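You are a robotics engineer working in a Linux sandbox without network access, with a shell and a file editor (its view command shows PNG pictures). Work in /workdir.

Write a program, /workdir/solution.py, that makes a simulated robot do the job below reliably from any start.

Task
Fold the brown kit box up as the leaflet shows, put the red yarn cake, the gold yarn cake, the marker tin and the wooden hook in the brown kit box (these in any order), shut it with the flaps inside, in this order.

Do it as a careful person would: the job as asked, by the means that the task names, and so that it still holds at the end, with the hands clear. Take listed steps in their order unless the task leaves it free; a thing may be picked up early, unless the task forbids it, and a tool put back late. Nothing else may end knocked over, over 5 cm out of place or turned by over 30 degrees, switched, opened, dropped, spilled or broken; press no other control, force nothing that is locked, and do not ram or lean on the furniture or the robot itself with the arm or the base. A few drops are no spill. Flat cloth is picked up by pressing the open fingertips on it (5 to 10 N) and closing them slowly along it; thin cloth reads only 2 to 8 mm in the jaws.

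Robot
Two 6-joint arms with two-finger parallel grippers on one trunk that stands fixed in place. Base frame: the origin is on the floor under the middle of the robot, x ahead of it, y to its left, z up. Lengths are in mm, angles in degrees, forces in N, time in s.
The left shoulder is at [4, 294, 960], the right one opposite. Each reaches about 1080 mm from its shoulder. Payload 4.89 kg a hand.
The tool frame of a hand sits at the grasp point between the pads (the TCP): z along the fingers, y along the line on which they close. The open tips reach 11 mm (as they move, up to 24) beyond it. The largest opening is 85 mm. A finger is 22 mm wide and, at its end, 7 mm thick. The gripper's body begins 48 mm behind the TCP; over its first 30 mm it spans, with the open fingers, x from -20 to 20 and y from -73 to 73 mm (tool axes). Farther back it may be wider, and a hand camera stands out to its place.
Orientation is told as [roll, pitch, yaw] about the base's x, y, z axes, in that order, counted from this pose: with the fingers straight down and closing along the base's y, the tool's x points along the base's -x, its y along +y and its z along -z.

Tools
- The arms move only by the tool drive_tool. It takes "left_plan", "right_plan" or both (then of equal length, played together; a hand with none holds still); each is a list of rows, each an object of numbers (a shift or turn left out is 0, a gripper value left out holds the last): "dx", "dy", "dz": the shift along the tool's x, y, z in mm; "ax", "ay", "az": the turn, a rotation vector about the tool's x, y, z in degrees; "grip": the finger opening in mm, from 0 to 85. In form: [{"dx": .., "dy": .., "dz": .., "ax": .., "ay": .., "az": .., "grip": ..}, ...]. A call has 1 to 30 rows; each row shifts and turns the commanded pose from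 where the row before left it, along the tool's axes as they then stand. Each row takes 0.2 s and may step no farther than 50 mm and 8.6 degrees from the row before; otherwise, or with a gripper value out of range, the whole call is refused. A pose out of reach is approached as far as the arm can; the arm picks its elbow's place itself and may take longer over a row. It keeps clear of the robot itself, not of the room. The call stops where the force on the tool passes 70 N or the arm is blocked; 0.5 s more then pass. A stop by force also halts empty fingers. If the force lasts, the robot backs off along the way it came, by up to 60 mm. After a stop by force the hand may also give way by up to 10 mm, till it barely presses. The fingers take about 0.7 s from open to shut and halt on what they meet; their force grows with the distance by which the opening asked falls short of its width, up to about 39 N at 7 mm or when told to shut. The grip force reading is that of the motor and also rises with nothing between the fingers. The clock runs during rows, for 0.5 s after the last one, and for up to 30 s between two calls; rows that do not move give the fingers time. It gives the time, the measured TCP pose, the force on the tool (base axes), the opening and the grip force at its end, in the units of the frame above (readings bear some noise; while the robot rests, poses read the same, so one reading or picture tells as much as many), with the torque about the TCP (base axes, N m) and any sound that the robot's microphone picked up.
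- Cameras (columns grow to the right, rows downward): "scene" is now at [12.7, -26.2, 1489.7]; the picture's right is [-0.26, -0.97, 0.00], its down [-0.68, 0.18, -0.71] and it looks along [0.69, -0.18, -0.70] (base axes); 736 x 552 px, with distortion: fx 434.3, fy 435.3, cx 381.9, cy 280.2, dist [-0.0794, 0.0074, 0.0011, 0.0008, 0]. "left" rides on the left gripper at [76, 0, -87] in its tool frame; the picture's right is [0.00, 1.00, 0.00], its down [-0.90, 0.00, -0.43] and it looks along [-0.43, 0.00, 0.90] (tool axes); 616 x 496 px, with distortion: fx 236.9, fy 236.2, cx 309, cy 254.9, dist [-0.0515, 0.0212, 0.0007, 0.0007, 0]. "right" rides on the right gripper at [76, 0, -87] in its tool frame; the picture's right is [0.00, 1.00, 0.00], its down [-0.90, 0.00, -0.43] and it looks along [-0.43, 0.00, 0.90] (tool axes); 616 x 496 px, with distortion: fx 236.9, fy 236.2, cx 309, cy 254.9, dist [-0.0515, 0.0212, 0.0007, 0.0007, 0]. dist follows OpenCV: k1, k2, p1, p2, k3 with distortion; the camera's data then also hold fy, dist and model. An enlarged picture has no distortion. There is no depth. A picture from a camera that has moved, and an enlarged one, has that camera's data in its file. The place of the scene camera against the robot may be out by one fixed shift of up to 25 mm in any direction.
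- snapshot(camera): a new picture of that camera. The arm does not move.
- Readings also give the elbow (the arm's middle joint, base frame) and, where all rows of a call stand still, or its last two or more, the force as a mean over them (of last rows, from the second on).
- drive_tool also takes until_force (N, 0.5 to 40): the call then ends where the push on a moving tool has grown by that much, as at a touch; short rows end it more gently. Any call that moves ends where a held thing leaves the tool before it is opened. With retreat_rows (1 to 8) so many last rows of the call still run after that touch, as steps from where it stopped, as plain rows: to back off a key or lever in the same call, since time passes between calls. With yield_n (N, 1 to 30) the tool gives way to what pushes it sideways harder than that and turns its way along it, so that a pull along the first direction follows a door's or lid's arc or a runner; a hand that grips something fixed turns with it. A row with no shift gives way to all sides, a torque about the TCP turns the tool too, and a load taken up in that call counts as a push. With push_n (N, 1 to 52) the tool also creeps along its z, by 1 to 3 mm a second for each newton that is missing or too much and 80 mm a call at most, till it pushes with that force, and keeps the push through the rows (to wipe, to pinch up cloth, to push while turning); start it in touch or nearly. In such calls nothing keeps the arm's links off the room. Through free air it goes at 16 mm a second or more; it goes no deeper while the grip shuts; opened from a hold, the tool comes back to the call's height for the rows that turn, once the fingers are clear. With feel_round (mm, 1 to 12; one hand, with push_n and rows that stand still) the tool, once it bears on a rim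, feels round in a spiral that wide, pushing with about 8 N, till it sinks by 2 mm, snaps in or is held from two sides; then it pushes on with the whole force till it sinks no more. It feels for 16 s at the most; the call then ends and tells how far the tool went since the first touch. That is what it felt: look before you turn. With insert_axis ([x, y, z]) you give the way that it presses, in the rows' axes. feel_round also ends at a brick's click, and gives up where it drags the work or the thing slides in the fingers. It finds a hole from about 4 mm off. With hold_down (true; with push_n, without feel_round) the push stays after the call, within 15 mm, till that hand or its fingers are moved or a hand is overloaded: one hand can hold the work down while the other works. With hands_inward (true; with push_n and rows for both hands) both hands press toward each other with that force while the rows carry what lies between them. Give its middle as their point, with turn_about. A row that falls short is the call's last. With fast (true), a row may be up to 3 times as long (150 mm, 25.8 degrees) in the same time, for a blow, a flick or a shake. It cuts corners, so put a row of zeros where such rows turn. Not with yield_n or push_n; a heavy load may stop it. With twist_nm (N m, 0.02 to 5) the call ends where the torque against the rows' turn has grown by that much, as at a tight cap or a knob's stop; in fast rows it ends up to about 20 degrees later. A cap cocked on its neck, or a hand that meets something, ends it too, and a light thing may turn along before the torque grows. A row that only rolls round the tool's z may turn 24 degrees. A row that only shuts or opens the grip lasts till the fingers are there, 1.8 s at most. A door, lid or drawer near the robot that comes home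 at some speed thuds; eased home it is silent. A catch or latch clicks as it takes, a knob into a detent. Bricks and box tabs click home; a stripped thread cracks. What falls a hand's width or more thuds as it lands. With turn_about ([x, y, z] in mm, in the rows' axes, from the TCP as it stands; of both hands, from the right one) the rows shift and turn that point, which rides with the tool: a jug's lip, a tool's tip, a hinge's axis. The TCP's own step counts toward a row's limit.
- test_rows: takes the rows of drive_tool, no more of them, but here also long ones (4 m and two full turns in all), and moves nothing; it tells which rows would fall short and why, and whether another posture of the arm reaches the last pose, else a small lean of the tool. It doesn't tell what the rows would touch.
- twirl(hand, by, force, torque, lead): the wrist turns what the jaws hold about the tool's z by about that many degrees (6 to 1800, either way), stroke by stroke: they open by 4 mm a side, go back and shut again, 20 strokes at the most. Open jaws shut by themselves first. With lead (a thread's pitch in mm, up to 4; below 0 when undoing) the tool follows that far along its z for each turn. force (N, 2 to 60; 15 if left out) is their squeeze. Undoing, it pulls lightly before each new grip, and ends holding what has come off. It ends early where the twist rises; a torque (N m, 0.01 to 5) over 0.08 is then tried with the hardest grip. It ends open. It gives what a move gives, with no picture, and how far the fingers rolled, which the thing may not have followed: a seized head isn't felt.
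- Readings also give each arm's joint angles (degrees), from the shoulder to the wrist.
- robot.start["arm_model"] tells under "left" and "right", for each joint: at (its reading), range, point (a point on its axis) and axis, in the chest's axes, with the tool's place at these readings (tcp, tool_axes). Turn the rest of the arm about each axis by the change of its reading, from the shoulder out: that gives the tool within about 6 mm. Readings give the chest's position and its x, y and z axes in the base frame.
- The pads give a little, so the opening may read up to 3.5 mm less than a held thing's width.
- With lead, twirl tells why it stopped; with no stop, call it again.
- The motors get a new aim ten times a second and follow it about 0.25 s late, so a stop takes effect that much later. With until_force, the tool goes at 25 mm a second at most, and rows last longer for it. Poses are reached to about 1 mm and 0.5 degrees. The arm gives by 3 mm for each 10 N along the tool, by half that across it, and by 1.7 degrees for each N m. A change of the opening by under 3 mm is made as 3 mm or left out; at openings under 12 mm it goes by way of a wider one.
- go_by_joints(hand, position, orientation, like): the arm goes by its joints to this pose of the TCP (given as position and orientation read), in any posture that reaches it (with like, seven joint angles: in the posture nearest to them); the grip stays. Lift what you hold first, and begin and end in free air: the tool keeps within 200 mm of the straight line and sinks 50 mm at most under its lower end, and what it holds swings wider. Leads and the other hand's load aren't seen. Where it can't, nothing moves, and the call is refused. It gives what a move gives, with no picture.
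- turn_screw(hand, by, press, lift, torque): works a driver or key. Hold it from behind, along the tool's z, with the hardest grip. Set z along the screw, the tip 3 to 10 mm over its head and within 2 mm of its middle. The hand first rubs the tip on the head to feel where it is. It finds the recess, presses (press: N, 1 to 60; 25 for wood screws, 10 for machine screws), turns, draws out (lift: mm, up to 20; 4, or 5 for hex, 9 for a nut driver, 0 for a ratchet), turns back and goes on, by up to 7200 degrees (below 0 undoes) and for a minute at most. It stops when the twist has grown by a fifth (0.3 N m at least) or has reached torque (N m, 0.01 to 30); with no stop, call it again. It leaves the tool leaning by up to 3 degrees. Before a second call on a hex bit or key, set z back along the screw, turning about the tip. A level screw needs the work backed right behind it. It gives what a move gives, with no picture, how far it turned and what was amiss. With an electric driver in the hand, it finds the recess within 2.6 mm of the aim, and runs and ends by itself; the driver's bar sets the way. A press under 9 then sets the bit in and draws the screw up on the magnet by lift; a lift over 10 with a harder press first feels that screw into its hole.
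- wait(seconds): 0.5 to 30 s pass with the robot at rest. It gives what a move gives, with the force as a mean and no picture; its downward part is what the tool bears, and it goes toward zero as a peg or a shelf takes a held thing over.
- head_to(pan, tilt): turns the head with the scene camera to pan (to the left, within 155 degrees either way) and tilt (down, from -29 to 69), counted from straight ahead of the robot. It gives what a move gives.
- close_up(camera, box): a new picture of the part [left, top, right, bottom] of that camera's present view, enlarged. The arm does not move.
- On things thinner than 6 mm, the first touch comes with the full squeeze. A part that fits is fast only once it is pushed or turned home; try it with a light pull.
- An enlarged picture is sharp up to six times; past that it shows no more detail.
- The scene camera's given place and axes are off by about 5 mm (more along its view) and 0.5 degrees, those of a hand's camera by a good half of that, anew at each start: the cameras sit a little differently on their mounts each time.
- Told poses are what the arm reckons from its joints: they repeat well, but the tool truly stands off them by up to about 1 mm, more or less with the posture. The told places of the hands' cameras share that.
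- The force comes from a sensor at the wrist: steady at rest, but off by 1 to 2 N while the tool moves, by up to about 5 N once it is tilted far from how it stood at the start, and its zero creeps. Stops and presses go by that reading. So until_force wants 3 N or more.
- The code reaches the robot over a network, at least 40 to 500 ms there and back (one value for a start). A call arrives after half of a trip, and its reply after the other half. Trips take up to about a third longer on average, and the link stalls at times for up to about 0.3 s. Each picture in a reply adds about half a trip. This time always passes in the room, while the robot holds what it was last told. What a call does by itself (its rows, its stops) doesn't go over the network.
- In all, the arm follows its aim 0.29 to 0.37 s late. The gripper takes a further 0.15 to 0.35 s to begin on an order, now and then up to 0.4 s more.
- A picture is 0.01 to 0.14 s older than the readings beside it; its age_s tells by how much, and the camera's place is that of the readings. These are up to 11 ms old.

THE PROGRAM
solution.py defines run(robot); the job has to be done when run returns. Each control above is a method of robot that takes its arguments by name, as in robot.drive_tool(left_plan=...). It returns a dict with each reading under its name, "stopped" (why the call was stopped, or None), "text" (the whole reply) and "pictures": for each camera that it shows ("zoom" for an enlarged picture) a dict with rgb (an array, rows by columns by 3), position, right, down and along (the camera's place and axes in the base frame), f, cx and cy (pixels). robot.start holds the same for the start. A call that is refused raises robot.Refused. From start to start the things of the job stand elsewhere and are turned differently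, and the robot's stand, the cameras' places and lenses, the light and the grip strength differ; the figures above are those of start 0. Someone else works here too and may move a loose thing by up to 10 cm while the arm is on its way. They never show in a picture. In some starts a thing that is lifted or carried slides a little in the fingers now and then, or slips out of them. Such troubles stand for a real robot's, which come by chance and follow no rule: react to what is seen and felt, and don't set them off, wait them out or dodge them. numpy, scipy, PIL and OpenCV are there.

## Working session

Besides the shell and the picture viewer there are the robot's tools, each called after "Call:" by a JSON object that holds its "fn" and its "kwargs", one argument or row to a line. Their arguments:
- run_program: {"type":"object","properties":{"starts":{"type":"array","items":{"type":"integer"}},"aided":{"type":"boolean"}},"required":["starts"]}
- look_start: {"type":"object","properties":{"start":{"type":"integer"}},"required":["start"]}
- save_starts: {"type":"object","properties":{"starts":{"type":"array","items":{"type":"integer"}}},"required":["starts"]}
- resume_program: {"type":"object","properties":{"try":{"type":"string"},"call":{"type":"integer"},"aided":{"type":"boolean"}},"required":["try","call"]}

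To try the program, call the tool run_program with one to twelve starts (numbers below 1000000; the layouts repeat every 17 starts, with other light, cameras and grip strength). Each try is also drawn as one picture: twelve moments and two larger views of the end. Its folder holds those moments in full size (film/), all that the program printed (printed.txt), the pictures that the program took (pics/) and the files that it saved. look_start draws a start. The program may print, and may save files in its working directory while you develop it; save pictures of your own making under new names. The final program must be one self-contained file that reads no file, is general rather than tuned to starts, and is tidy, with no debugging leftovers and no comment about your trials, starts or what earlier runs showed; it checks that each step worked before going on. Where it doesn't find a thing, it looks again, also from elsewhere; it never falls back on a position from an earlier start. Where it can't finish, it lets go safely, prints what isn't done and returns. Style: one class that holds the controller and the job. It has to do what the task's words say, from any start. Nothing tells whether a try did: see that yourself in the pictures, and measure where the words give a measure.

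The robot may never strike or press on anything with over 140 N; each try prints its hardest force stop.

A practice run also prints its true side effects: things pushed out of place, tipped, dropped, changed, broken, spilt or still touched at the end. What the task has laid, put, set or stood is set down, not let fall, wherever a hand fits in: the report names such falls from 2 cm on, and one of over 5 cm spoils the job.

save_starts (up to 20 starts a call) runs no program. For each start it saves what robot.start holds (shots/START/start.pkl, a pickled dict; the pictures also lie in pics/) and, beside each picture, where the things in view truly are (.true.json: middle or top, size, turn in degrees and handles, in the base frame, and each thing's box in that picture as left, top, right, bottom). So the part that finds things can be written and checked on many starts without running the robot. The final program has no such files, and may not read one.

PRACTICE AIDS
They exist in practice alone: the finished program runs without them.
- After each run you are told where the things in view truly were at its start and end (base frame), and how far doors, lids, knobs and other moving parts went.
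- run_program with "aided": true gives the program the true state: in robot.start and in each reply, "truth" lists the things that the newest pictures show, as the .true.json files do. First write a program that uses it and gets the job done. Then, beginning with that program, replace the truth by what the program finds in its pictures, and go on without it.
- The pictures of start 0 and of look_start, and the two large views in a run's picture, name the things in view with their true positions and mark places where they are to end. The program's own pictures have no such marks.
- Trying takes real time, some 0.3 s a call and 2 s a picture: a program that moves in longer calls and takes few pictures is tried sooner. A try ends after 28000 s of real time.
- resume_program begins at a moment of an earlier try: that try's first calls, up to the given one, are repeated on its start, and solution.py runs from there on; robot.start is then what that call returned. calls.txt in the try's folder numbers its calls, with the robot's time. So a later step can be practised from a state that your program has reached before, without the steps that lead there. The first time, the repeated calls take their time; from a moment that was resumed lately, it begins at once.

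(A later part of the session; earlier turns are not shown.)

View /workdir/pics/sheet.png

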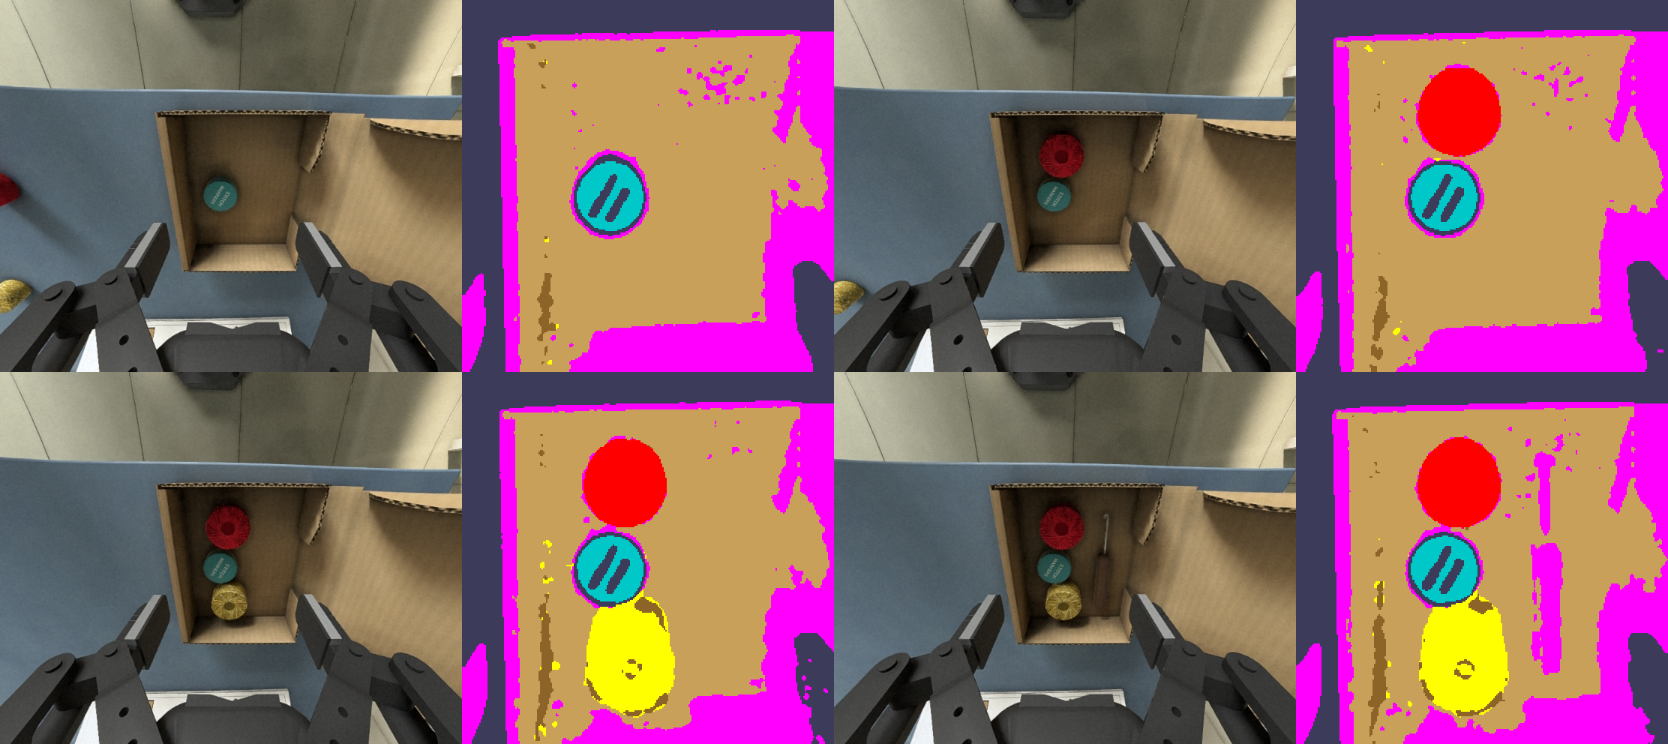

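```bash
cd /workdir; wc -l src/*.py dev/harness.py; cat mk
```

```text
  115 src/a_head.py
  136 src/b_motion.py
  196 src/c_vision.py
  276 src/d_fold.py
  176 src/e_pack.py
   52 src/f_shut.py
   13 src/z_job.py
   69 dev/harness.py
 1033 total
#!/usr/bin/env python3
"""mk [final] | mk [run-number first-step] [--last step] [--extra file]"""
import sys,glob,base64,pickle,py_compile
a=sys.argv[1:]; opt={}
while len(a)>1 and a[-2].startswith('--'): opt[a[-2][2:]]=a[-1]; a=a[:-2]
s=''.join(open(p).read() for p in sorted(glob.glob('/workdir/src/*.py')))
if a!=['final']:
    st=first=None
    if a:
        d=glob.glob(f'/workdir/runs/{int(a[0]):03d}_*')[0]; first=a[1]; raw=open(f'{d}/state_{first}.pkl','rb').read()
        st=base64.b64encode(raw).decode(); print(d.split('/')[-1],'call',pickle.loads(raw)['n'])
    s+=open('/workdir/dev/harness.py').read()+f'STATE={st!r}\nFIRST={first!r}\nLAST={opt.get("last")!r}\n'
    if 'extra' in opt: s+=open('/workdir/dev/'+opt['extra']).read()
open('/workdir/solution.py','w').write(s); py_compile.compile('/workdir/solution.py',doraise=True)
```

```bash
cd /workdir; cat src/a_head.py src/b_motion.py
```

```text
"""Folds the kit box, packs the crochet kit into it and shuts it.

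Lengths are in mm, angles in degrees and forces in N. Most poses are given in the box frame: its
origin is on the table under the middle of the box's floor, u runs across the blank away from the
robot, v runs along the blank towards the lid, and z is up.
"""
import math
from collections import namedtuple

import cv2
import numpy as np
from scipy.spatial.transform import Rotation

HANDS = ('left', 'right')
U, V, Z = np.eye(3)
SIDES = {'near': -1, 'far': 1}
CARD = 3.0
WALL = 54.0
TABLE_THICKNESS = 32.0
PAD_WIDTH, PAD_DEPTH = 22.0, 6.5
GIVE = 0.4
RESTING = {'left': (400, 480, 1000), 'right': (330, -560, 1000)}
RIGHT_ARM_BASE, UPRIGHT_REACH = (60, -420), 870

# tint: log(red/green) and log(blue/green), less the table's. length: of the part that is gripped.
# hold: the fingertips' height over its foot. slot, yaw: where it goes in the box, and how the hand stands.
Item = namedtuple('Item', 'tint length width height hold slot yaw')
ITEMS = {
    'marker tin': Item((-0.65, -0.10), 42, 42, 19, 4, (0, -24), 90),
    'red yarn cake': Item((1.82, 0.19), 47, 47, 32, 12, (-52, -14), 0),
    'gold yarn cake': Item((0.29, -0.76), 47, 47, 32, 12, (52, -14), 0),
    'wooden hook': Item((0.40, -0.31), 85, 16, 16, 2.5, (0, 38), 0),
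}
HOOK_SHANK = 52
OTHER_TINTS = {'table': (0, 0), 'card': (0.46, -0.60), 'shaded card': (0.58, -0.85)}


def vec(*values):
    return np.array(values, float)


def turn(axis, degrees):
    return Rotation.from_rotvec(np.asarray(axis, float) * math.radians(degrees)).as_matrix()


def cos_sin(degrees):
    return math.cos(math.radians(degrees)), math.sin(math.radians(degrees))


def attitude(yaw=0, lean=0, towards=V):
    """Tool axes with the fingers down, rolled by yaw, and the wrist leant towards a direction."""
    return turn(np.cross(Z, towards), lean) @ turn(Z, yaw) @ np.diag([-1.0, 1.0, -1.0])


def fingertip(opening=0, x=0, y=0):
    """A point level with the fingertips, in the tool frame."""
    return vec(x, y, np.interp(opening, (0, 20, 40, 60, 85), (24, 23.5, 21.5, 18, 11)))


def blank_panels():
    """name: (parent, a point of the crease, the way out from it, convex outline), lying flat."""
    def band(start, end, start_half, end_half):
        return [(-start_half, start), (start_half, start), (end_half, end), (-end_half, end)]

    def mirrored(outline, su, sv=1):
        return [(su * u, sv * v) for u, v in outline]

    side = [(96.5, -75), (148, -75), (148, 75), (96.5, 75)]
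    ear = [(99, 75), (146.5, 75), (146.5, 113), (137, 133), (99, 133)]
    tab = [(34, -184.2), (70, -184.2), (68, -187.3), (36, -187.3)]
    wing = [(92, 134), (101, 136), (109, 141.5), (119, 152), (128, 166), (136.5, 182),
            (136.5, 249), (92, 265)]
    panels = {
        'floor': (None, (0, 0), V, band(-76.5, 76.5, 96.5, 96.5)),
        'front wall': ('floor', (0, -76.5), -V, band(-76.5, -127.5, 97, 97)),
        'wall top': ('front wall', (0, -127.5), -V, band(-127.5, -134.5, 94.5, 94.5)),
        'inner wall': ('wall top', (0, -134.5), -V, band(-134.5, -184.2, 94.5, 92)),
        'back wall': ('floor', (0, 76.5), V, band(76.5, 127.5, 97, 97)),
        'lid': ('back wall', (0, 127.5), V, band(127.5, 270.5, 92.5, 92.5)),
        'flap': ('lid', (0, 270.5), V, band(270.5, 314, 88, 77)),
    }
    for name, su in SIDES.items():
        panels[f'{name} side'] = ('floor', (su * 96.5, 0), su * U, mirrored(side, su))
        panels[f'{name} wing'] = ('lid', (su * 92, 215), su * U, mirrored(wing, su))
        panels[f'{name} tab'] = ('inner wall', (0, -184.2), -V, mirrored(tab, su))
        for end, sv in (('front', -1), ('back', 1)):
            panels[f'{name} {end} ear'] = (f'{name} side', (0, sv * 73.3), sv * V,
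                                           mirrored(ear, su, sv))
    return panels


PANELS = blank_panels()


class Setback(Exception):
    """A step could not be done."""


class KitPacker:
    def __init__(self, robot):
        self.robot = robot
        self.reading = robot.start
        self.aim = {hand: self.measured(hand) for hand in HANDS}
        self.opening = {hand: self.reading[f'{hand}_grip_width'] for hand in HANDS}
        self.pinning = set()
        self.place = np.zeros(3)
        self.folds = {}
        self.table_z = 740.0
        self.table_corner = None
        self.camera_fix = {camera: np.zeros(6) for camera in ('scene',) + HANDS}
        self.overview = None
        self.sounds = ''
        self.holding = None
        self.packed = []

    # ---------------------------------------------------------------- arms

    def call(self, control, **arguments):
        reply = getattr(self.robot, control)(**arguments)
        if 'left_position' in reply:
            self.reading = reply
        self.sounds += str(reply.get('heard') or '')
        return reply

    def measured(self, hand):
        tilt = Rotation.from_euler('xyz', self.reading[f'{hand}_orientation'], degrees=True)
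        return vec(*self.reading[f'{hand}_position']), tilt.as_matrix() @ attitude()

    def force(self, hand):
        """The force on a tool, in the box frame."""
        return vec(*self.reading[f'{hand}_contact_force']) @ self.frame

    def where(self, hand, point):
        """Where a point of the tool is, in the box frame."""
        position, axes = self.measured(hand)
        return self.to_box(position + axes @ point)

    def pose(self, at, axes, point=None, opening=0):
        """The TCP pose that puts a point of the tool (else its tip) at a point of the box frame."""
        axes = self.frame @ axes
        return self.to_base(at) - axes @ (fingertip(opening) if point is None else point), axes, opening

    def shifted(self, hand, shift):
        position, axes = self.aim[hand]
        return position + self.frame @ shift, axes, self.opening[hand]

    def plan(self, ways, step, swing):
        """Cuts the hands' ways into equally many poses that are no more than a row apart."""
        poses, last = {hand: [] for hand in ways}, dict(self.aim)
        for goals in zip(*ways.values()):
            legs = {hand: (goal[0] - last[hand][0], Rotation.from_matrix(last[hand][1].T @ goal[1]).as_rotvec(True))
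                    for hand, goal in zip(ways, goals)}
            count = math.ceil(max(max(np.linalg.norm(shift) / step, np.linalg.norm(spin) / swing, 0.5)
                                  for shift, spin in legs.values()) - 1e-6)
            for hand, goal in zip(ways, goals):
                (position, axes), (shift, spin) = last[hand][:2], legs[hand]
                poses[hand] += [(position + shift * k / count, axes @ turn(spin, k / count), goal[2])
                                for k in range(1, count + 1)]
                last[hand] = goal
        return poses

    def rows(self, hand, poses):
        rows = []
        for position, axes, opening in poses:
            last_position, last_axes = self.aim[hand]
            spin = Rotation.from_matrix(last_axes.T @ axes).as_rotvec(True)
            row = dict(zip(('dx', 'dy', 'dz', 'ax', 'ay', 'az'),
                           map(float, (*(position - last_position) @ last_axes, *spin))))
            if opening != self.opening[hand]:
                row['grip'] = float(opening)
            self.aim[hand], self.opening[hand] = (position, axes), opening
            rows.append(row)
        return rows

    def drive(self, ways, step=30, swing=7, **options):
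        """Moves the hands through their poses together. Returns why it stopped early, if it did."""
        self.pinning -= set(ways)
        poses = self.plan(ways, step, swing)
        for first in range(0, len(next(iter(poses.values()))), 30):
            plans = {f'{hand}_plan': self.rows(hand, poses[hand][first:first + 30]) for hand in ways}
            stopped = self.call('drive_tool', **plans, **options)['stopped']
            if stopped:
                self.aim.update({hand: self.measured(hand) for hand in HANDS if hand not in self.pinning})
                if 'as much as was asked' in stopped:
                    return 'touch'
                if 'left the tool' in stopped:
                    return 'slip'
                raise Setback(f'an arm was stopped ({stopped})')
            if 'push_n' in options:
                for hand in ways:
                    position, axes = self.measured(hand)
                    self.aim[hand] = position - GIVE * self.frame @ self.force(hand), axes
        return None

    def move(self, hand, *poses, **options):
        return self.drive({hand: poses}, **options)

    def pause(self, hand, rows=2, **options):
        return self.move(hand, *[self.shifted(hand, vec(0, 0, 0))] * rows, **options)

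    def grip(self, hand, opening):
        self.move(hand, *[(*self.aim[hand], opening)] * 2)

    def push(self, hand, way, force, shifts, **options):
        """Keeps pushing along a direction of the box frame while the hand makes the shifts."""
        axis = (self.frame @ way) @ self.aim[hand][1]
        poses = [self.shifted(hand, shift) for shift in np.cumsum(shifts, 0)]
        self.move(hand, *poses, push_n=force, insert_axis=[float(x) for x in axis], **options)

    def settle(self, hand, pose):
        """Goes to a pose in free air and takes out what the arm misses it by."""
        self.move(hand, pose, pose)
        self.aim[hand] = self.measured(hand)
        if np.linalg.norm(self.aim[hand][0] - pose[0]) > 12:
            raise Setback(f'the {hand} arm cannot reach a pose')
        self.move(hand, pose)

    def over(self, hand, pose, height):
        """The way to above a pose, with the TCP at least so high over the table."""
        start = (*self.aim[hand], self.opening[hand])
        way = [(position + Z * max(self.table_z + height - position[2], 0), axes, opening)
               for position, axes, opening in (start, pose)]
        if start[1][:, 0] @ pose[1][:, 0] < -0.4:
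            way.insert(1, ((way[0][0] + way[1][0]) / 2, self.frame @ attitude(), pose[2]))
        return way

    def approach(self, hand, pose, height=115):
        self.move(hand, *self.over(hand, pose, height))
        self.settle(hand, pose)

    def rest(self, *hands):
        """Takes hands out of the way and out of the scene camera's view."""
        for hand in hands:
            if np.linalg.norm(self.aim[hand][0] - RESTING[hand]) > 20:
                self.move(hand, *self.over(hand, (vec(*RESTING[hand]), attitude(), 0), 170), step=45, swing=8)
                self.aim[hand] = self.measured(hand)

    def touch_down(self, hand, at, axes, point=None, opening=0, doubt=7):
        """Lowers a point of the tool onto a surface expected at a point. Returns its true height."""
        self.approach(hand, self.pose(at + doubt * Z, axes, point, opening))
        if self.move(hand, self.pose(at - doubt * Z, axes, point, opening), step=2.5, until_force=3) != 'touch':
            raise Setback('a finger found nothing to touch')
        return self.where(hand, fingertip(opening) if point is None else point)[2]

    def pin(self, hand, at, axes, force, point=None):
        """Holds the card down on the table until this hand is moved again."""
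        self.touch_down(hand, at, axes, point)
        against_sag = -U * force / 36
        self.push(hand, -Z, force, [0 * U] * 3 + [against_sag] * 3 + [0 * U], hold_down=True)
        self.pinning.add(hand)
```

```bash
cd /workdir; cat src/c_vision.py
```

```text
    # ---------------------------------------------------------------- cameras

    def picture(self, camera, box=None):
        if box is None:
            return self.as_view(camera, self.call('snapshot', camera=camera)['pictures'][camera])
        return self.as_view(camera, self.call('close_up', camera=camera, box=box)['pictures']['zoom'])

    @staticmethod
    def as_view(camera, shot):
        """A picture as log colour ratios, which shade hardly changes, with its camera's data."""
        logs = np.log(cv2.GaussianBlur(shot['rgb'].astype(np.float32), (0, 0), 0.7) + 4)
        return {'camera': camera, 'light': logs[..., 1].copy(), 'tints': logs[..., ::2] - logs[..., 1:2],
                'warmth': logs[..., 0] - logs[..., 2],
                'position': np.asarray(shot['position'], float),
                'axes': np.column_stack([shot['right'], shot['down'], shot['along']]),
                'focal': vec(shot['f'], shot.get('fy', shot['f'])),
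                'centre': vec(shot['cx'], shot['cy']), 'dist': shot.get('dist', np.zeros(5))}

    def close_up(self, points, margin):
        """The scene camera's enlarged view of some points of the base frame."""
        rows, columns = self.overview['warmth'].shape
        size = vec(columns, rows)
        seen = self.pixels(self.overview, self.rays(self.overview, points))
        low, high = seen.min(0) - margin, seen.max(0) + margin
        half = size / 2 * np.clip(((high - low) / size).max(), 1 / 6, 1)
        middle = np.clip((low + high) / 2, half, size - half)
        return self.picture('scene', [round(x) for x in (*(middle - half), *(middle + half))])

    def camera_pose(self, view):
        fix = self.camera_fix[view['camera']]
        return view['position'] + view['axes'] @ fix[:3], view['axes'] @ turn(fix[3:], 1)

    def rays(self, view, points):
        position, axes = self.camera_pose(view)
        local = (points - position) @ axes
        return local[..., :2] / np.maximum(local[..., 2:], 1)

    @staticmethod
    def pixels(view, rays):
        k1, k2, p1, p2 = view['dist'][:4]
        a, b = rays[..., 0], rays[..., 1]
        r2 = a * a + b * b
        radial = 1 + k1 * r2 + k2 * r2 * r2
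        bent = np.stack([a * radial + 2 * p1 * a * b + p2 * (r2 + 2 * a * a),
                         b * radial + p1 * (r2 + 2 * b * b) + 2 * p2 * a * b], -1)
        return view['centre'] + view['focal'] * bent

    def sample(self, view, layer, rays):
        """Values of a picture's layer along a grid of rays; NaN outside the picture."""
        at = self.pixels(view, rays).astype(np.float32)
        return cv2.remap(view[layer], at, None, cv2.INTER_LINEAR, borderValue=(np.nan,) * 3)

    def plan_view(self, view, layer, low, high, pitch, height=0.0):
        """The picture laid on a level plane, rows along x and columns along y, and its points."""
        x, y = np.meshgrid(*(np.arange(a, b, pitch) for a, b in zip(low, high)), indexing='ij')
        points = np.stack([x, y, np.full_like(x, self.table_z + height, float)], -1)
        return self.sample(view, layer, self.rays(view, points)), points

    # ---------------------------------------------------------------- the box in the pictures

    @property
    def frame(self):
        return turn(Z, self.place[2])

    def to_base(self, points):
        return np.asarray(points, float) @ self.frame.T + vec(*self.place[:2], self.table_z)

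    def to_box(self, points):
        return (points - vec(*self.place[:2], self.table_z)) @ self.frame

    def shape(self, **changed):
        """The corners of each panel in the box frame, folded as the box is believed to be."""
        folds = {**self.folds, **changed}
        placed, corners = {None: (np.eye(3), np.zeros(3))}, {}
        for name, (parent, crease, out, outline) in PANELS.items():
            pivot = vec(*crease, CARD / 2)
            fold = turn(np.cross(out, Z), folds.get(name, 0))
            axes, shift = placed[parent]
            placed[name] = axes @ fold, axes @ (pivot - fold @ pivot) + shift
            flat = np.array([(u, v, z) for z in (0, CARD) for u, v in outline])
            corners[name] = flat @ placed[name][0].T + placed[name][1]
        return corners

    def outline(self, view):
        """Points along the box's silhouette, with their outward normals in the picture."""
        hulls, points, normals = [], [], []
        for corners in self.shape().values():
            rays = self.rays(view, self.to_base(corners))
            order = cv2.convexHull(rays.astype(np.float32), returnPoints=False).ravel()
            along = rays[np.roll(order, -1)] - rays[order]
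            out = along[:, ::-1] * (1, -1) / np.linalg.norm(along, axis=1, keepdims=True)
            hulls.append((out, (out * rays[order]).sum(1)))
            for a, b, normal in zip(corners[order], corners[np.roll(order, -1)], out):
                count = int(np.linalg.norm(b - a) / 4)
                points += [a + (b - a) * k / count for k in range(1, count)]
                normals += [normal] * max(count - 1, 0)
        points, normals = np.array(points), np.array(normals)
        world = self.to_base(points)
        depths = np.linalg.norm(world - view['position'], axis=1)
        rays = self.rays(view, world)
        clear = np.ones(len(points), bool)
        for gap in (0.2, 4):
            beside = rays + normals * (gap / depths)[:, None]
            for out, level in hulls:
                clear &= (beside @ out.T > level).any(1)
        return points[clear], normals[clear], depths[clear]

    def find_edges(self, view, reach):
        """Where the card ends, near each point of the silhouette, and what share of them was found."""
        points, normals, depths = self.outline(view)
        rays = self.rays(view, self.to_base(points))
        pixel = 1 / view['focal'][0]
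        half = math.ceil(2 * reach / depths.min() / pixel) + 5
        offsets = np.arange(-half, half + 1) * pixel / 2
        profiles = self.sample(view, 'warmth', rays[:, None] + offsets[:, None] * normals[:, None])
        weights = vec(1, 2, 2, 1, 0, -1, -2, -2, -1) / 6
        drops = np.nan_to_num(np.lib.stride_tricks.sliding_window_view(profiles, 9, 1) @ weights)
        best = drops.argmax(1)
        rows = np.arange(len(best))
        before, peak, after = (drops[rows, np.clip(best + k, 0, drops.shape[1] - 1)] for k in (-1, 0, 1))
        found = (peak > 0.09) & (peak > before) & (peak > after)
        shift = offsets[best + 4] + (after - before) / np.maximum(2 * peak - before - after, 1e-6) * pixel / 4
        levels = (rays * normals).sum(1) + shift
        return points[found], normals[found], depths[found], levels[found], len(points)

    def fit(self, views, reaches, cameras=()):
        """Shifts the box, and the named cameras, until its silhouette lies on the edges in the
        views. Returns the share of the silhouette that then agrees with them."""
        spreads = {'scene': (15, 15, 15, 0.5, 0.5, 0.5), 'left': (3, 3, 3, 0.3, 0.3, 0.3)}
        stiffness = np.concatenate([np.zeros(3)] + [1 / vec(*spreads[name]) ** 2 for name in cameras])
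        values = np.concatenate([self.place] + [self.camera_fix[name] for name in cameras])

        def misfit(trial):
            self.place = trial[:3].copy()
            for k, name in enumerate(cameras):
                self.camera_fix[name] = trial[3 + 6 * k:9 + 6 * k].copy()
            return np.concatenate([((self.rays(view, self.to_base(points)) * normals).sum(1) - levels) * depths
                                   for view, (points, normals, depths, levels, _) in zip(views, edges)])

        for reach in reaches:
            edges = [self.find_edges(view, reach) for view in views]
            slopes = np.column_stack([(misfit(values + step) - misfit(values - step)) / 0.02
                                      for step in 0.01 * np.eye(len(values))])
            for scale in (reach, reach / 2, reach / 4, reach / 6, reach / 6):
                errors = misfit(values)
                weighted = slopes.T / (1 + (errors / scale) ** 2) ** 2
                values = values - np.linalg.solve(weighted @ slopes + np.diag(stiffness + 1e-3),
                                                  weighted @ errors + stiffness * values)
            errors = misfit(values)
        return (np.abs(errors) < 1.5).sum() / sum(edge[4] for edge in edges)

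    def search(self, view, yaws):
        """Puts the box where its silhouette best parts warm card from the cooler table."""
        pitch, half = 5, 75
        warmth, points = self.plan_view(view, 'warmth', (100, -1000), (1500, 850), pitch)
        warmth = np.nan_to_num(warmth, nan=float(np.nanmedian(warmth)))
        eye = self.camera_pose(view)[0] - vec(*self.place[:2], self.table_z)
        shape, best = self.shape(), -np.inf
        for yaw in yaws:
            mask = np.zeros((2 * half + 1,) * 2, np.uint8)
            for corners in shape.values():
                corners = corners @ turn(Z, yaw).T
                cells = (eye + (corners - eye) * eye[2] / (eye[2] - corners[:, 2:]))[:, 1::-1] / pitch + half
                cv2.fillConvexPoly(mask, cv2.convexHull(np.round(cells).astype(np.int32)), 1)
            inner = mask - cv2.erode(mask, None, iterations=4)
            outer = cv2.dilate(mask, None, iterations=4) - mask
            template = (inner / inner.sum() - outer / outer.sum()).astype(np.float32)
            _, score, _, (column, row) = cv2.minMaxLoc(cv2.matchTemplate(warmth, template, cv2.TM_CCORR))
            if score > best:
                best, self.place = score, vec(*points[row + half, column + half, :2], yaw)

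    def box_view(self):
        return self.close_up(self.to_base(np.vstack(list(self.shape().values()))), 10)

    def locate(self, cameras=()):
        """Measures where the box is now; searches the whole table if it is not where it was."""
        self.rest(*(hand for hand in HANDS if hand not in self.pinning and not (hand == 'right' and self.holding)))
        if self.fit([self.box_view()], (12, 6, 3), cameras) > 0.4:
            return
        self.search(self.picture('scene'), self.place[2] + np.arange(-48, 49, 4))
        if self.fit([self.box_view()], (20, 10, 5, 3), cameras) < 0.4:
            raise Setback('the box cannot be seen clearly')

    def find_table_corner(self, view):
        """The x of the table's front edge and the y of its left edge."""
        x, y = self.place[:2]
        warmth, points = self.plan_view(view, 'warmth', (x - 400, y - 500), (x + 250, y + 600), 2)
        blue = cv2.morphologyEx((warmth < np.nanpercentile(warmth, 20) + 0.22).astype(np.uint8),
                                cv2.MORPH_OPEN, np.ones((3, 3)))
        _, labels, stats, _ = cv2.connectedComponentsWithStats(blue)
        table = np.isin(labels, 1 + np.flatnonzero(stats[1:, cv2.CC_STAT_AREA] > 2500))
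        left = np.percentile([points[0, row, 1].max() for row in table if row.any()], 80) + 1
        skirt = np.percentile([points[column, 0, 0].min() for column in table.T if column.any()], 35)
        eye = self.camera_pose(view)[0]
        return vec(skirt + (skirt - eye[0]) * TABLE_THICKNESS / (eye[2] - self.table_z), left)
```

```bash
cd /workdir; cat src/d_fold.py
```

```text
    # ---------------------------------------------------------------- laying the blank ready

    def find_blank(self):
        self.rest(*HANDS)
        for pan, tilt in ((-8, 46), (10, 46), (-28, 46)):
            self.call('head_to', pan=pan, tilt=tilt)
            self.call('wait', seconds=0.5)
            self.overview = self.picture('scene')
            self.search(self.overview, range(-180, 180, 4))
            if self.fit([self.overview], (20, 10, 5), ['scene']) > 0.6:
                return
        raise Setback('the flat box was not found')

    def square_up(self):
        """Slides the blank to the table's corner, where both arms reach round it and the near
        side, the near wing and the end of the lid stand out over the edge."""
        self.locate(['scene'])
        self.table_corner = self.find_table_corner(self.overview)
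        goal = vec(*(self.table_corner + (118, -243)), 0)
        for tries in range(8):
            if tries and (np.abs(goal - self.place) < (5, 5, 1.5)).all():
                return
            self.slide_blank(goal)
            self.locate()
        raise Setback('the flat box could not be slid into place')

    def slide_blank(self, goal):
        """Drags the blank with a fingertip on each end. Only the one with the longer way presses
        hard, since a pressed panel is slow to turn."""
        spots = {'left': vec(0, 190, CARD), 'right': vec(0, -150, CARD)}
        heights = [self.touch_down(hand, spots[hand], attitude(), doubt=12) for hand in HANDS]
        self.table_z += np.mean(heights) - CARD
        start, pressed = self.place, {hand: self.where(hand, fingertip()) for hand in HANDS}
        with_slip = goal - start + np.clip((goal - start) / 2, (-5, -5, -1), (5, 5, 1))
        leader = max(HANDS, key=lambda hand: np.linalg.norm(
            (turn(Z, goal[2]) - self.frame) @ spots[hand] + (goal - start) * (1, 1, 0)))
        ways = {hand: [] for hand in HANDS}
        for share in (0, 0, 0, 0.2, 0.4, 0.6, 0.8, 1, 1):
            self.place = start + with_slip * (share, min(2 * share, 1), share)
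            for hand in HANDS:
                ways[hand].append(self.pose(pressed[hand] - Z * (10 if hand == leader else 2.5), attitude()))
        self.drive(ways, step=12, swing=2)
        self.drive({hand: [self.shifted(hand, rise * Z) for rise in (13, 50)] for hand in HANDS})
        self.place = goal
        self.rest(*HANDS)

    def calibrate(self):
        """Ties the scene camera to the arms. The left camera looks at the blank from opposite
        sides, so that its own mounting error drops out."""
        views = [self.box_view()]
        for v, yaw, height in ((220, -90, 230), (20, -90, 180), (60, 0, 260), (60, 90, 230)):
            self.move('left', *self.over('left', self.pose((0, v, height), attitude(yaw), opening=85), 200))
            self.call('wait', seconds=0.5)
            views.append(self.picture('left'))
        if self.fit(views[1:], (30, 15, 8), ['left']) < 0.4 or self.fit(views, (30, 15, 6, 3), ['scene', 'left']) < 0.5:
            raise Setback('the cameras do not agree on where the flat box is')

    # ---------------------------------------------------------------- folding

    @staticmethod
    def hinge(name):
        """A panel's crease point, the way out from it and the panel's length."""
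        _, crease, out, outline = PANELS[name]
        return vec(*crease, CARD / 2), out, max((np.array(outline) - crease) @ out[:2])

    def break_crease(self, name, yaw, force, overhanging):
        """Presses a fingertip against the edge of a flat panel and draws it up by friction, far
        enough that it stays raised. Returns whether the panel came along."""
        hand = 'left'
        crease, out, length = self.hinge(name)
        axes = attitude(yaw, 6, -out)
        edge = fingertip(x=-PAD_WIDTH / 2 * np.sign(axes[:, 0] @ out))

        def at(reach, rise):
            return self.pose(crease + reach * out + rise * Z, axes, edge)

        if overhanging:
            self.approach(hand, at(length + 7, 5))
            level = -4
        else:
            level = self.touch_down(hand, (crease + (length + 7) * out) * (1, 1, 0), axes, edge) - 0.7
        self.move(hand, at(length + 7, level - crease[2]), at(length + 2, level - crease[2]))
        self.push(hand, -out, force, [0 * Z] * 4)
        slack = (self.where(hand, edge) - crease) @ out - length
        rises = np.linspace(0, length / 2, math.ceil(length / 5) + 1)
        self.push(hand, -out, force, [rises[1] * Z + back * out for back in np.diff(np.sqrt(length ** 2 - rises ** 2))])
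        position, aimed = self.aim[hand]
        arm = self.to_box(position + aimed @ edge) - crease - slack * out
        radius, angle = math.hypot(arm @ out, arm[2]), math.degrees(math.atan2(arm[2], arm @ out))

        def on_arc(degrees, reach):
            c, s = cos_sin(degrees)
            return at(slack + reach * c, reach * s)

        self.move(hand, *[on_arc(degrees, radius) for degrees in np.linspace(angle, 65, 6)[1:]])
        pressed = self.force(hand)
        self.move(hand, on_arc(55, radius), on_arc(45, radius), on_arc(40, length + 15), on_arc(52, length + 30))
        return (pressed - self.force(hand)) @ out > 2

    def bend(self, hand, name, start, end, seconds, yaw=0, lean=0, along=0):
        """Pushes a raised panel over from behind and holds it there, so that its crease sets."""
        crease, out, length = self.hinge(name)
        axes = attitude(yaw, lean, -out)
        edge = fingertip(x=-PAD_WIDTH / 2 * np.sign(axes[:, 0] @ out))

        def at(degrees, away=0):
            c, s = cos_sin(degrees)
            if degrees <= 96:
                reach, rise = length * c + 1.5 * s + 12 * math.tan(math.radians(lean)), length * s - 12
            else:
                reach, rise = (length - 12) * c + 1.5 * s, (length - 12) * s - 1.5 * c
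            return self.pose(crease + along * V + (reach + away) * out + max(rise, 1.5) * Z, axes, edge)

        angles = [*range(start, min(end, 95), 13), *np.linspace(min(end, 100), end, math.ceil(max(end - 100, 0) / 11) + 1)]
        self.approach(hand, at(start, 6))
        self.move(hand, *map(at, angles))
        if seconds:
            self.call('wait', seconds=seconds)
        self.move(hand, *[at(degrees) for degrees in angles[-2::-1] if degrees > 50], at(50))

    def fold_up(self, name, end, seconds, stays_at, yaw=0, force=13, overhanging=False):
        for _ in range(4):
            self.locate()
            if self.break_crease(name, yaw, force, overhanging):
                self.bend('left', name, 20, end, seconds, yaw)
                self.folds[name] = stays_at
                return
            self.rest('left')
        raise Setback(f'the {name} could not be lifted')

    def fold_ear(self, hand, side, end):
        """Sweeps an ear round with a fingertip near its foot, well past square."""
        su, sv = SIDES[side], 1 if end == 'back' else -1
        corners = np.array([(i * x, j * y, 0) for x, y in ((11, 6.5), (7.5, 13)) for i in (-1, 1) for j in (-1, 1)])

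        def at(angle, height=12):
            c, s = cos_sin(angle)
            along, behind = vec(-su * s, sv * c, 0), vec(su * c, sv * s, 0)
            tip = vec(su * 96.5, sv * 73.3, height) + 46 * along + (CARD / 2 + max(corners @ behind)) * behind
            return self.pose(tip, attitude())

        self.approach(hand, at(-22))
        self.move(hand, *map(at, np.linspace(-10, 165, 14)))
        self.call('wait', seconds=2)
        self.move(hand, *map(at, np.linspace(150, 70, 7), np.linspace(12, 36, 7)))
        self.folds[f'{side} {end} ear'] = 90

    def fold_sides(self):
        self.pin('right', vec(0, -45, CARD), attitude(90, 35, -V), 35, fingertip(x=PAD_WIDTH / 2))
        for side in SIDES:
            self.fold_up(f'{side} side', 146, 4, 83, overhanging=side == 'near')

    def fold_ears(self):
        self.locate()
        for side in SIDES:
            self.fold_ear('left', side, 'back')
        self.rest('left', 'right')
        self.pin('left', vec(0, 40, CARD), attitude(0, 40, V), 35, fingertip(y=PAD_DEPTH))
        self.locate()
        for side in SIDES:
            self.fold_ear('right', side, 'front')
        for side in reversed(SIDES):
            self.bend('right', f'{side} side', 40, 93, 0, lean=10 * (side == 'far'), along=-45)

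    def raise_front(self):
        """Walks two fingertips up the long front panel's edge, then pushes it upright.

        One finger lifts the edge as far as friction lets it; the other then takes over from lower
        down, where it has the panel's underside before it. Returns whether the panel came along."""
        hand, opening, length = 'right', 40, 107.7
        first, second = (fingertip(opening, -PAD_WIDTH / 2, y * (opening / 2 + PAD_DEPTH)) for y in (1, -1))
        axes = turn(Z, -6) @ attitude(90, 4, V)
        end = vec(-first[1], -76.5 - length, 0)

        def aimed(point):
            return self.to_box(self.aim[hand][0] + self.aim[hand][1] @ point)

        level = self.touch_down(hand, end - 7 * V, axes, first, opening) - 0.7
        self.move(hand, *[self.pose(end - gap * V + level * Z, axes, first, opening) for gap in (7, 2)])
        self.push(hand, V, 9, [0 * Z] * 4)
        self.push(hand, V, 9, [2.5 * Z + 0.12 * k * V for k in range(8)])
        pivot, axes = aimed(first), turn(V, 15) @ axes
        self.move(hand, self.pose(pivot, axes, first, opening), swing=3)
        square = self.pose(pivot, turn(Z, 6) @ axes, first, opening)
        axes = turn(Z, 12) @ axes
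        self.move(hand, square, self.pose(self.to_box(square[0] + square[1] @ second), axes, second, opening), swing=2)
        for k in range(5):
            self.push(hand, V, 5.5, [3 * Z + (0.9 + 0.5 * k) * V] * 4)
        u, v, z = self.where(hand, second)
        if not 92 < math.hypot(v + 76.5, z) < 112:
            return False
        self.move(hand, *[self.pose((u, -78 - length * c, length * s - 11.5), axes, second, opening)
                          for c, s in map(cos_sin, (60, 75, 88))], step=10)
        self.move(hand, self.pose((0, -150, 110), axes, opening=opening))
        return True

    def roll_front(self):
        """Rolls the inner wall over the ears with one finger while the other backs the front wall,
        pinches the two walls together and presses the tabs into their slots."""
        hand, length = 'right', 107.7

        def at(v, z, opening=0):
            return self.pose((0, v, z), attitude(), opening=opening)

        def rolled(degrees, opening=0):
            c, s = cos_sin(degrees)
            return at(-83 - opening / 2 + 44 * s - 1.5 * c, 52.5 + 44 * c + 1.5 * s, opening)

        def under(degrees, lean):
            c, s = cos_sin(degrees)
            return self.pose((0, -78 - length * c, length * s), attitude(0, lean, -V), vec(0, 2 * PAD_DEPTH, 6))

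        arc = [under(*stage) for stage in ((18, 30), (30, 30), (40, 30), (50, 28), (60, 22), (70, 15), (80, 7), (90, 0))]
        self.approach(hand, arc[0])
        self.move(hand, *arc[1:], step=12)
        self.move(hand, *map(rolled, (10, 20, 35, 50, 65, 80)), step=4)
        for opening in (14, 27, 40):
            self.move(hand, *[rolled(80, opening)] * 3)
        self.move(hand, rolled(90, 40), at(-59, 22, 40), step=3)
        for v, z, width in ((-62.5, 22, 32), (-66.5, 22, 24), (-69.5, 22, 18), (-72, 22, 13), (-66, 22, 28),
                            (-66, 9, 28), (-69, 9, 18), (-70, 9, 12), (-72, 9, 0), (-72, 9, 30)):
            self.move(hand, *[at(v, z, width)] * 3)
        self.touch_down(hand, vec(0, -73, WALL), attitude(), doubt=12)
        for force in (8, 30):
            self.push(hand, -Z, force, [0 * Z] * 6)

    def lock_front(self):
        for _ in range(4):
            self.locate()
            if self.raise_front():
                break
            self.rest('right')
        else:
            raise Setback('the front wall could not be lifted')
        self.sounds = ''
        self.roll_front()
        self.rest('right')
        self.folds.update({name: 90 for name in ('front wall', 'wall top', 'inner wall', 'near side', 'far side')})
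        self.locate()

    def crease_lid(self):
        """The wings are set square, so that they will pass the side walls. The flap is left
        springy: it holds the lid shut by pressing on the front wall from inside."""
        self.rest('left')
        self.pin('right', vec(0, 160, CARD), attitude(90, 35, -V), 35, fingertip(x=PAD_WIDTH / 2))
        self.fold_up('flap', 112, 2, 62, yaw=-90, force=17, overhanging=True)
        for side in SIDES:
            self.fold_up(f'{side} wing', 175, 3, 96, overhanging=side == 'near')
        self.rest('left')

    @staticmethod
    def on_lid(back, lid, reach, off=CARD / 2):
        """A point outside the lid, so far from its crease, for given folds of back wall and lid."""
        wall, top = (vec(0, *cos_sin(degrees)) for degrees in (back, back + lid))
        return vec(0, 76.5, CARD / 2) + 51 * wall + reach * top + off * np.cross(top, U)

    def raise_lid(self):
        """Takes the lid from under its overhanging end and stands the back wall up."""
        edge = fingertip(x=-PAD_WIDTH / 2)

        def at(back, lid, reach, lean):
            return self.pose(self.on_lid(back, lid, reach), attitude(-90, lean), edge)

        self.pin('right', vec(0, -20, CARD), attitude(90, 30, -V), 20, fingertip(x=PAD_WIDTH / 2))
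        self.locate()
        self.approach('left', self.pose((0, 315, -12), attitude(-90, 60), edge))
        self.move('left', self.pose((0, 256, -12), attitude(-90, 60), edge), step=15)
        self.move('left', *[at(*stage) for stage in ((0, 0, 128, 60), (5, 3, 128, 60), (12, 8, 126, 60), (20, 12, 124, 57), (30, 15, 120, 52),
                                                     (45, 15, 115, 45), (60, 15, 112, 38), (75, 15, 110, 30), (90, 18, 110, 25))], step=14)
        self.call('wait', seconds=3)
        self.move('left', *[at(*stage) for stage in ((80, 12, 110, 25), (65, 8, 110, 30), (50, 5, 110, 35), (35, 0, 110, 40))],
                  self.pose((0, 320, 80), attitude(-90, 40), edge), step=15)
        self.rest('left', 'right')
        self.folds.update({'back wall': 43, 'lid': 4})
        self.locate()
```

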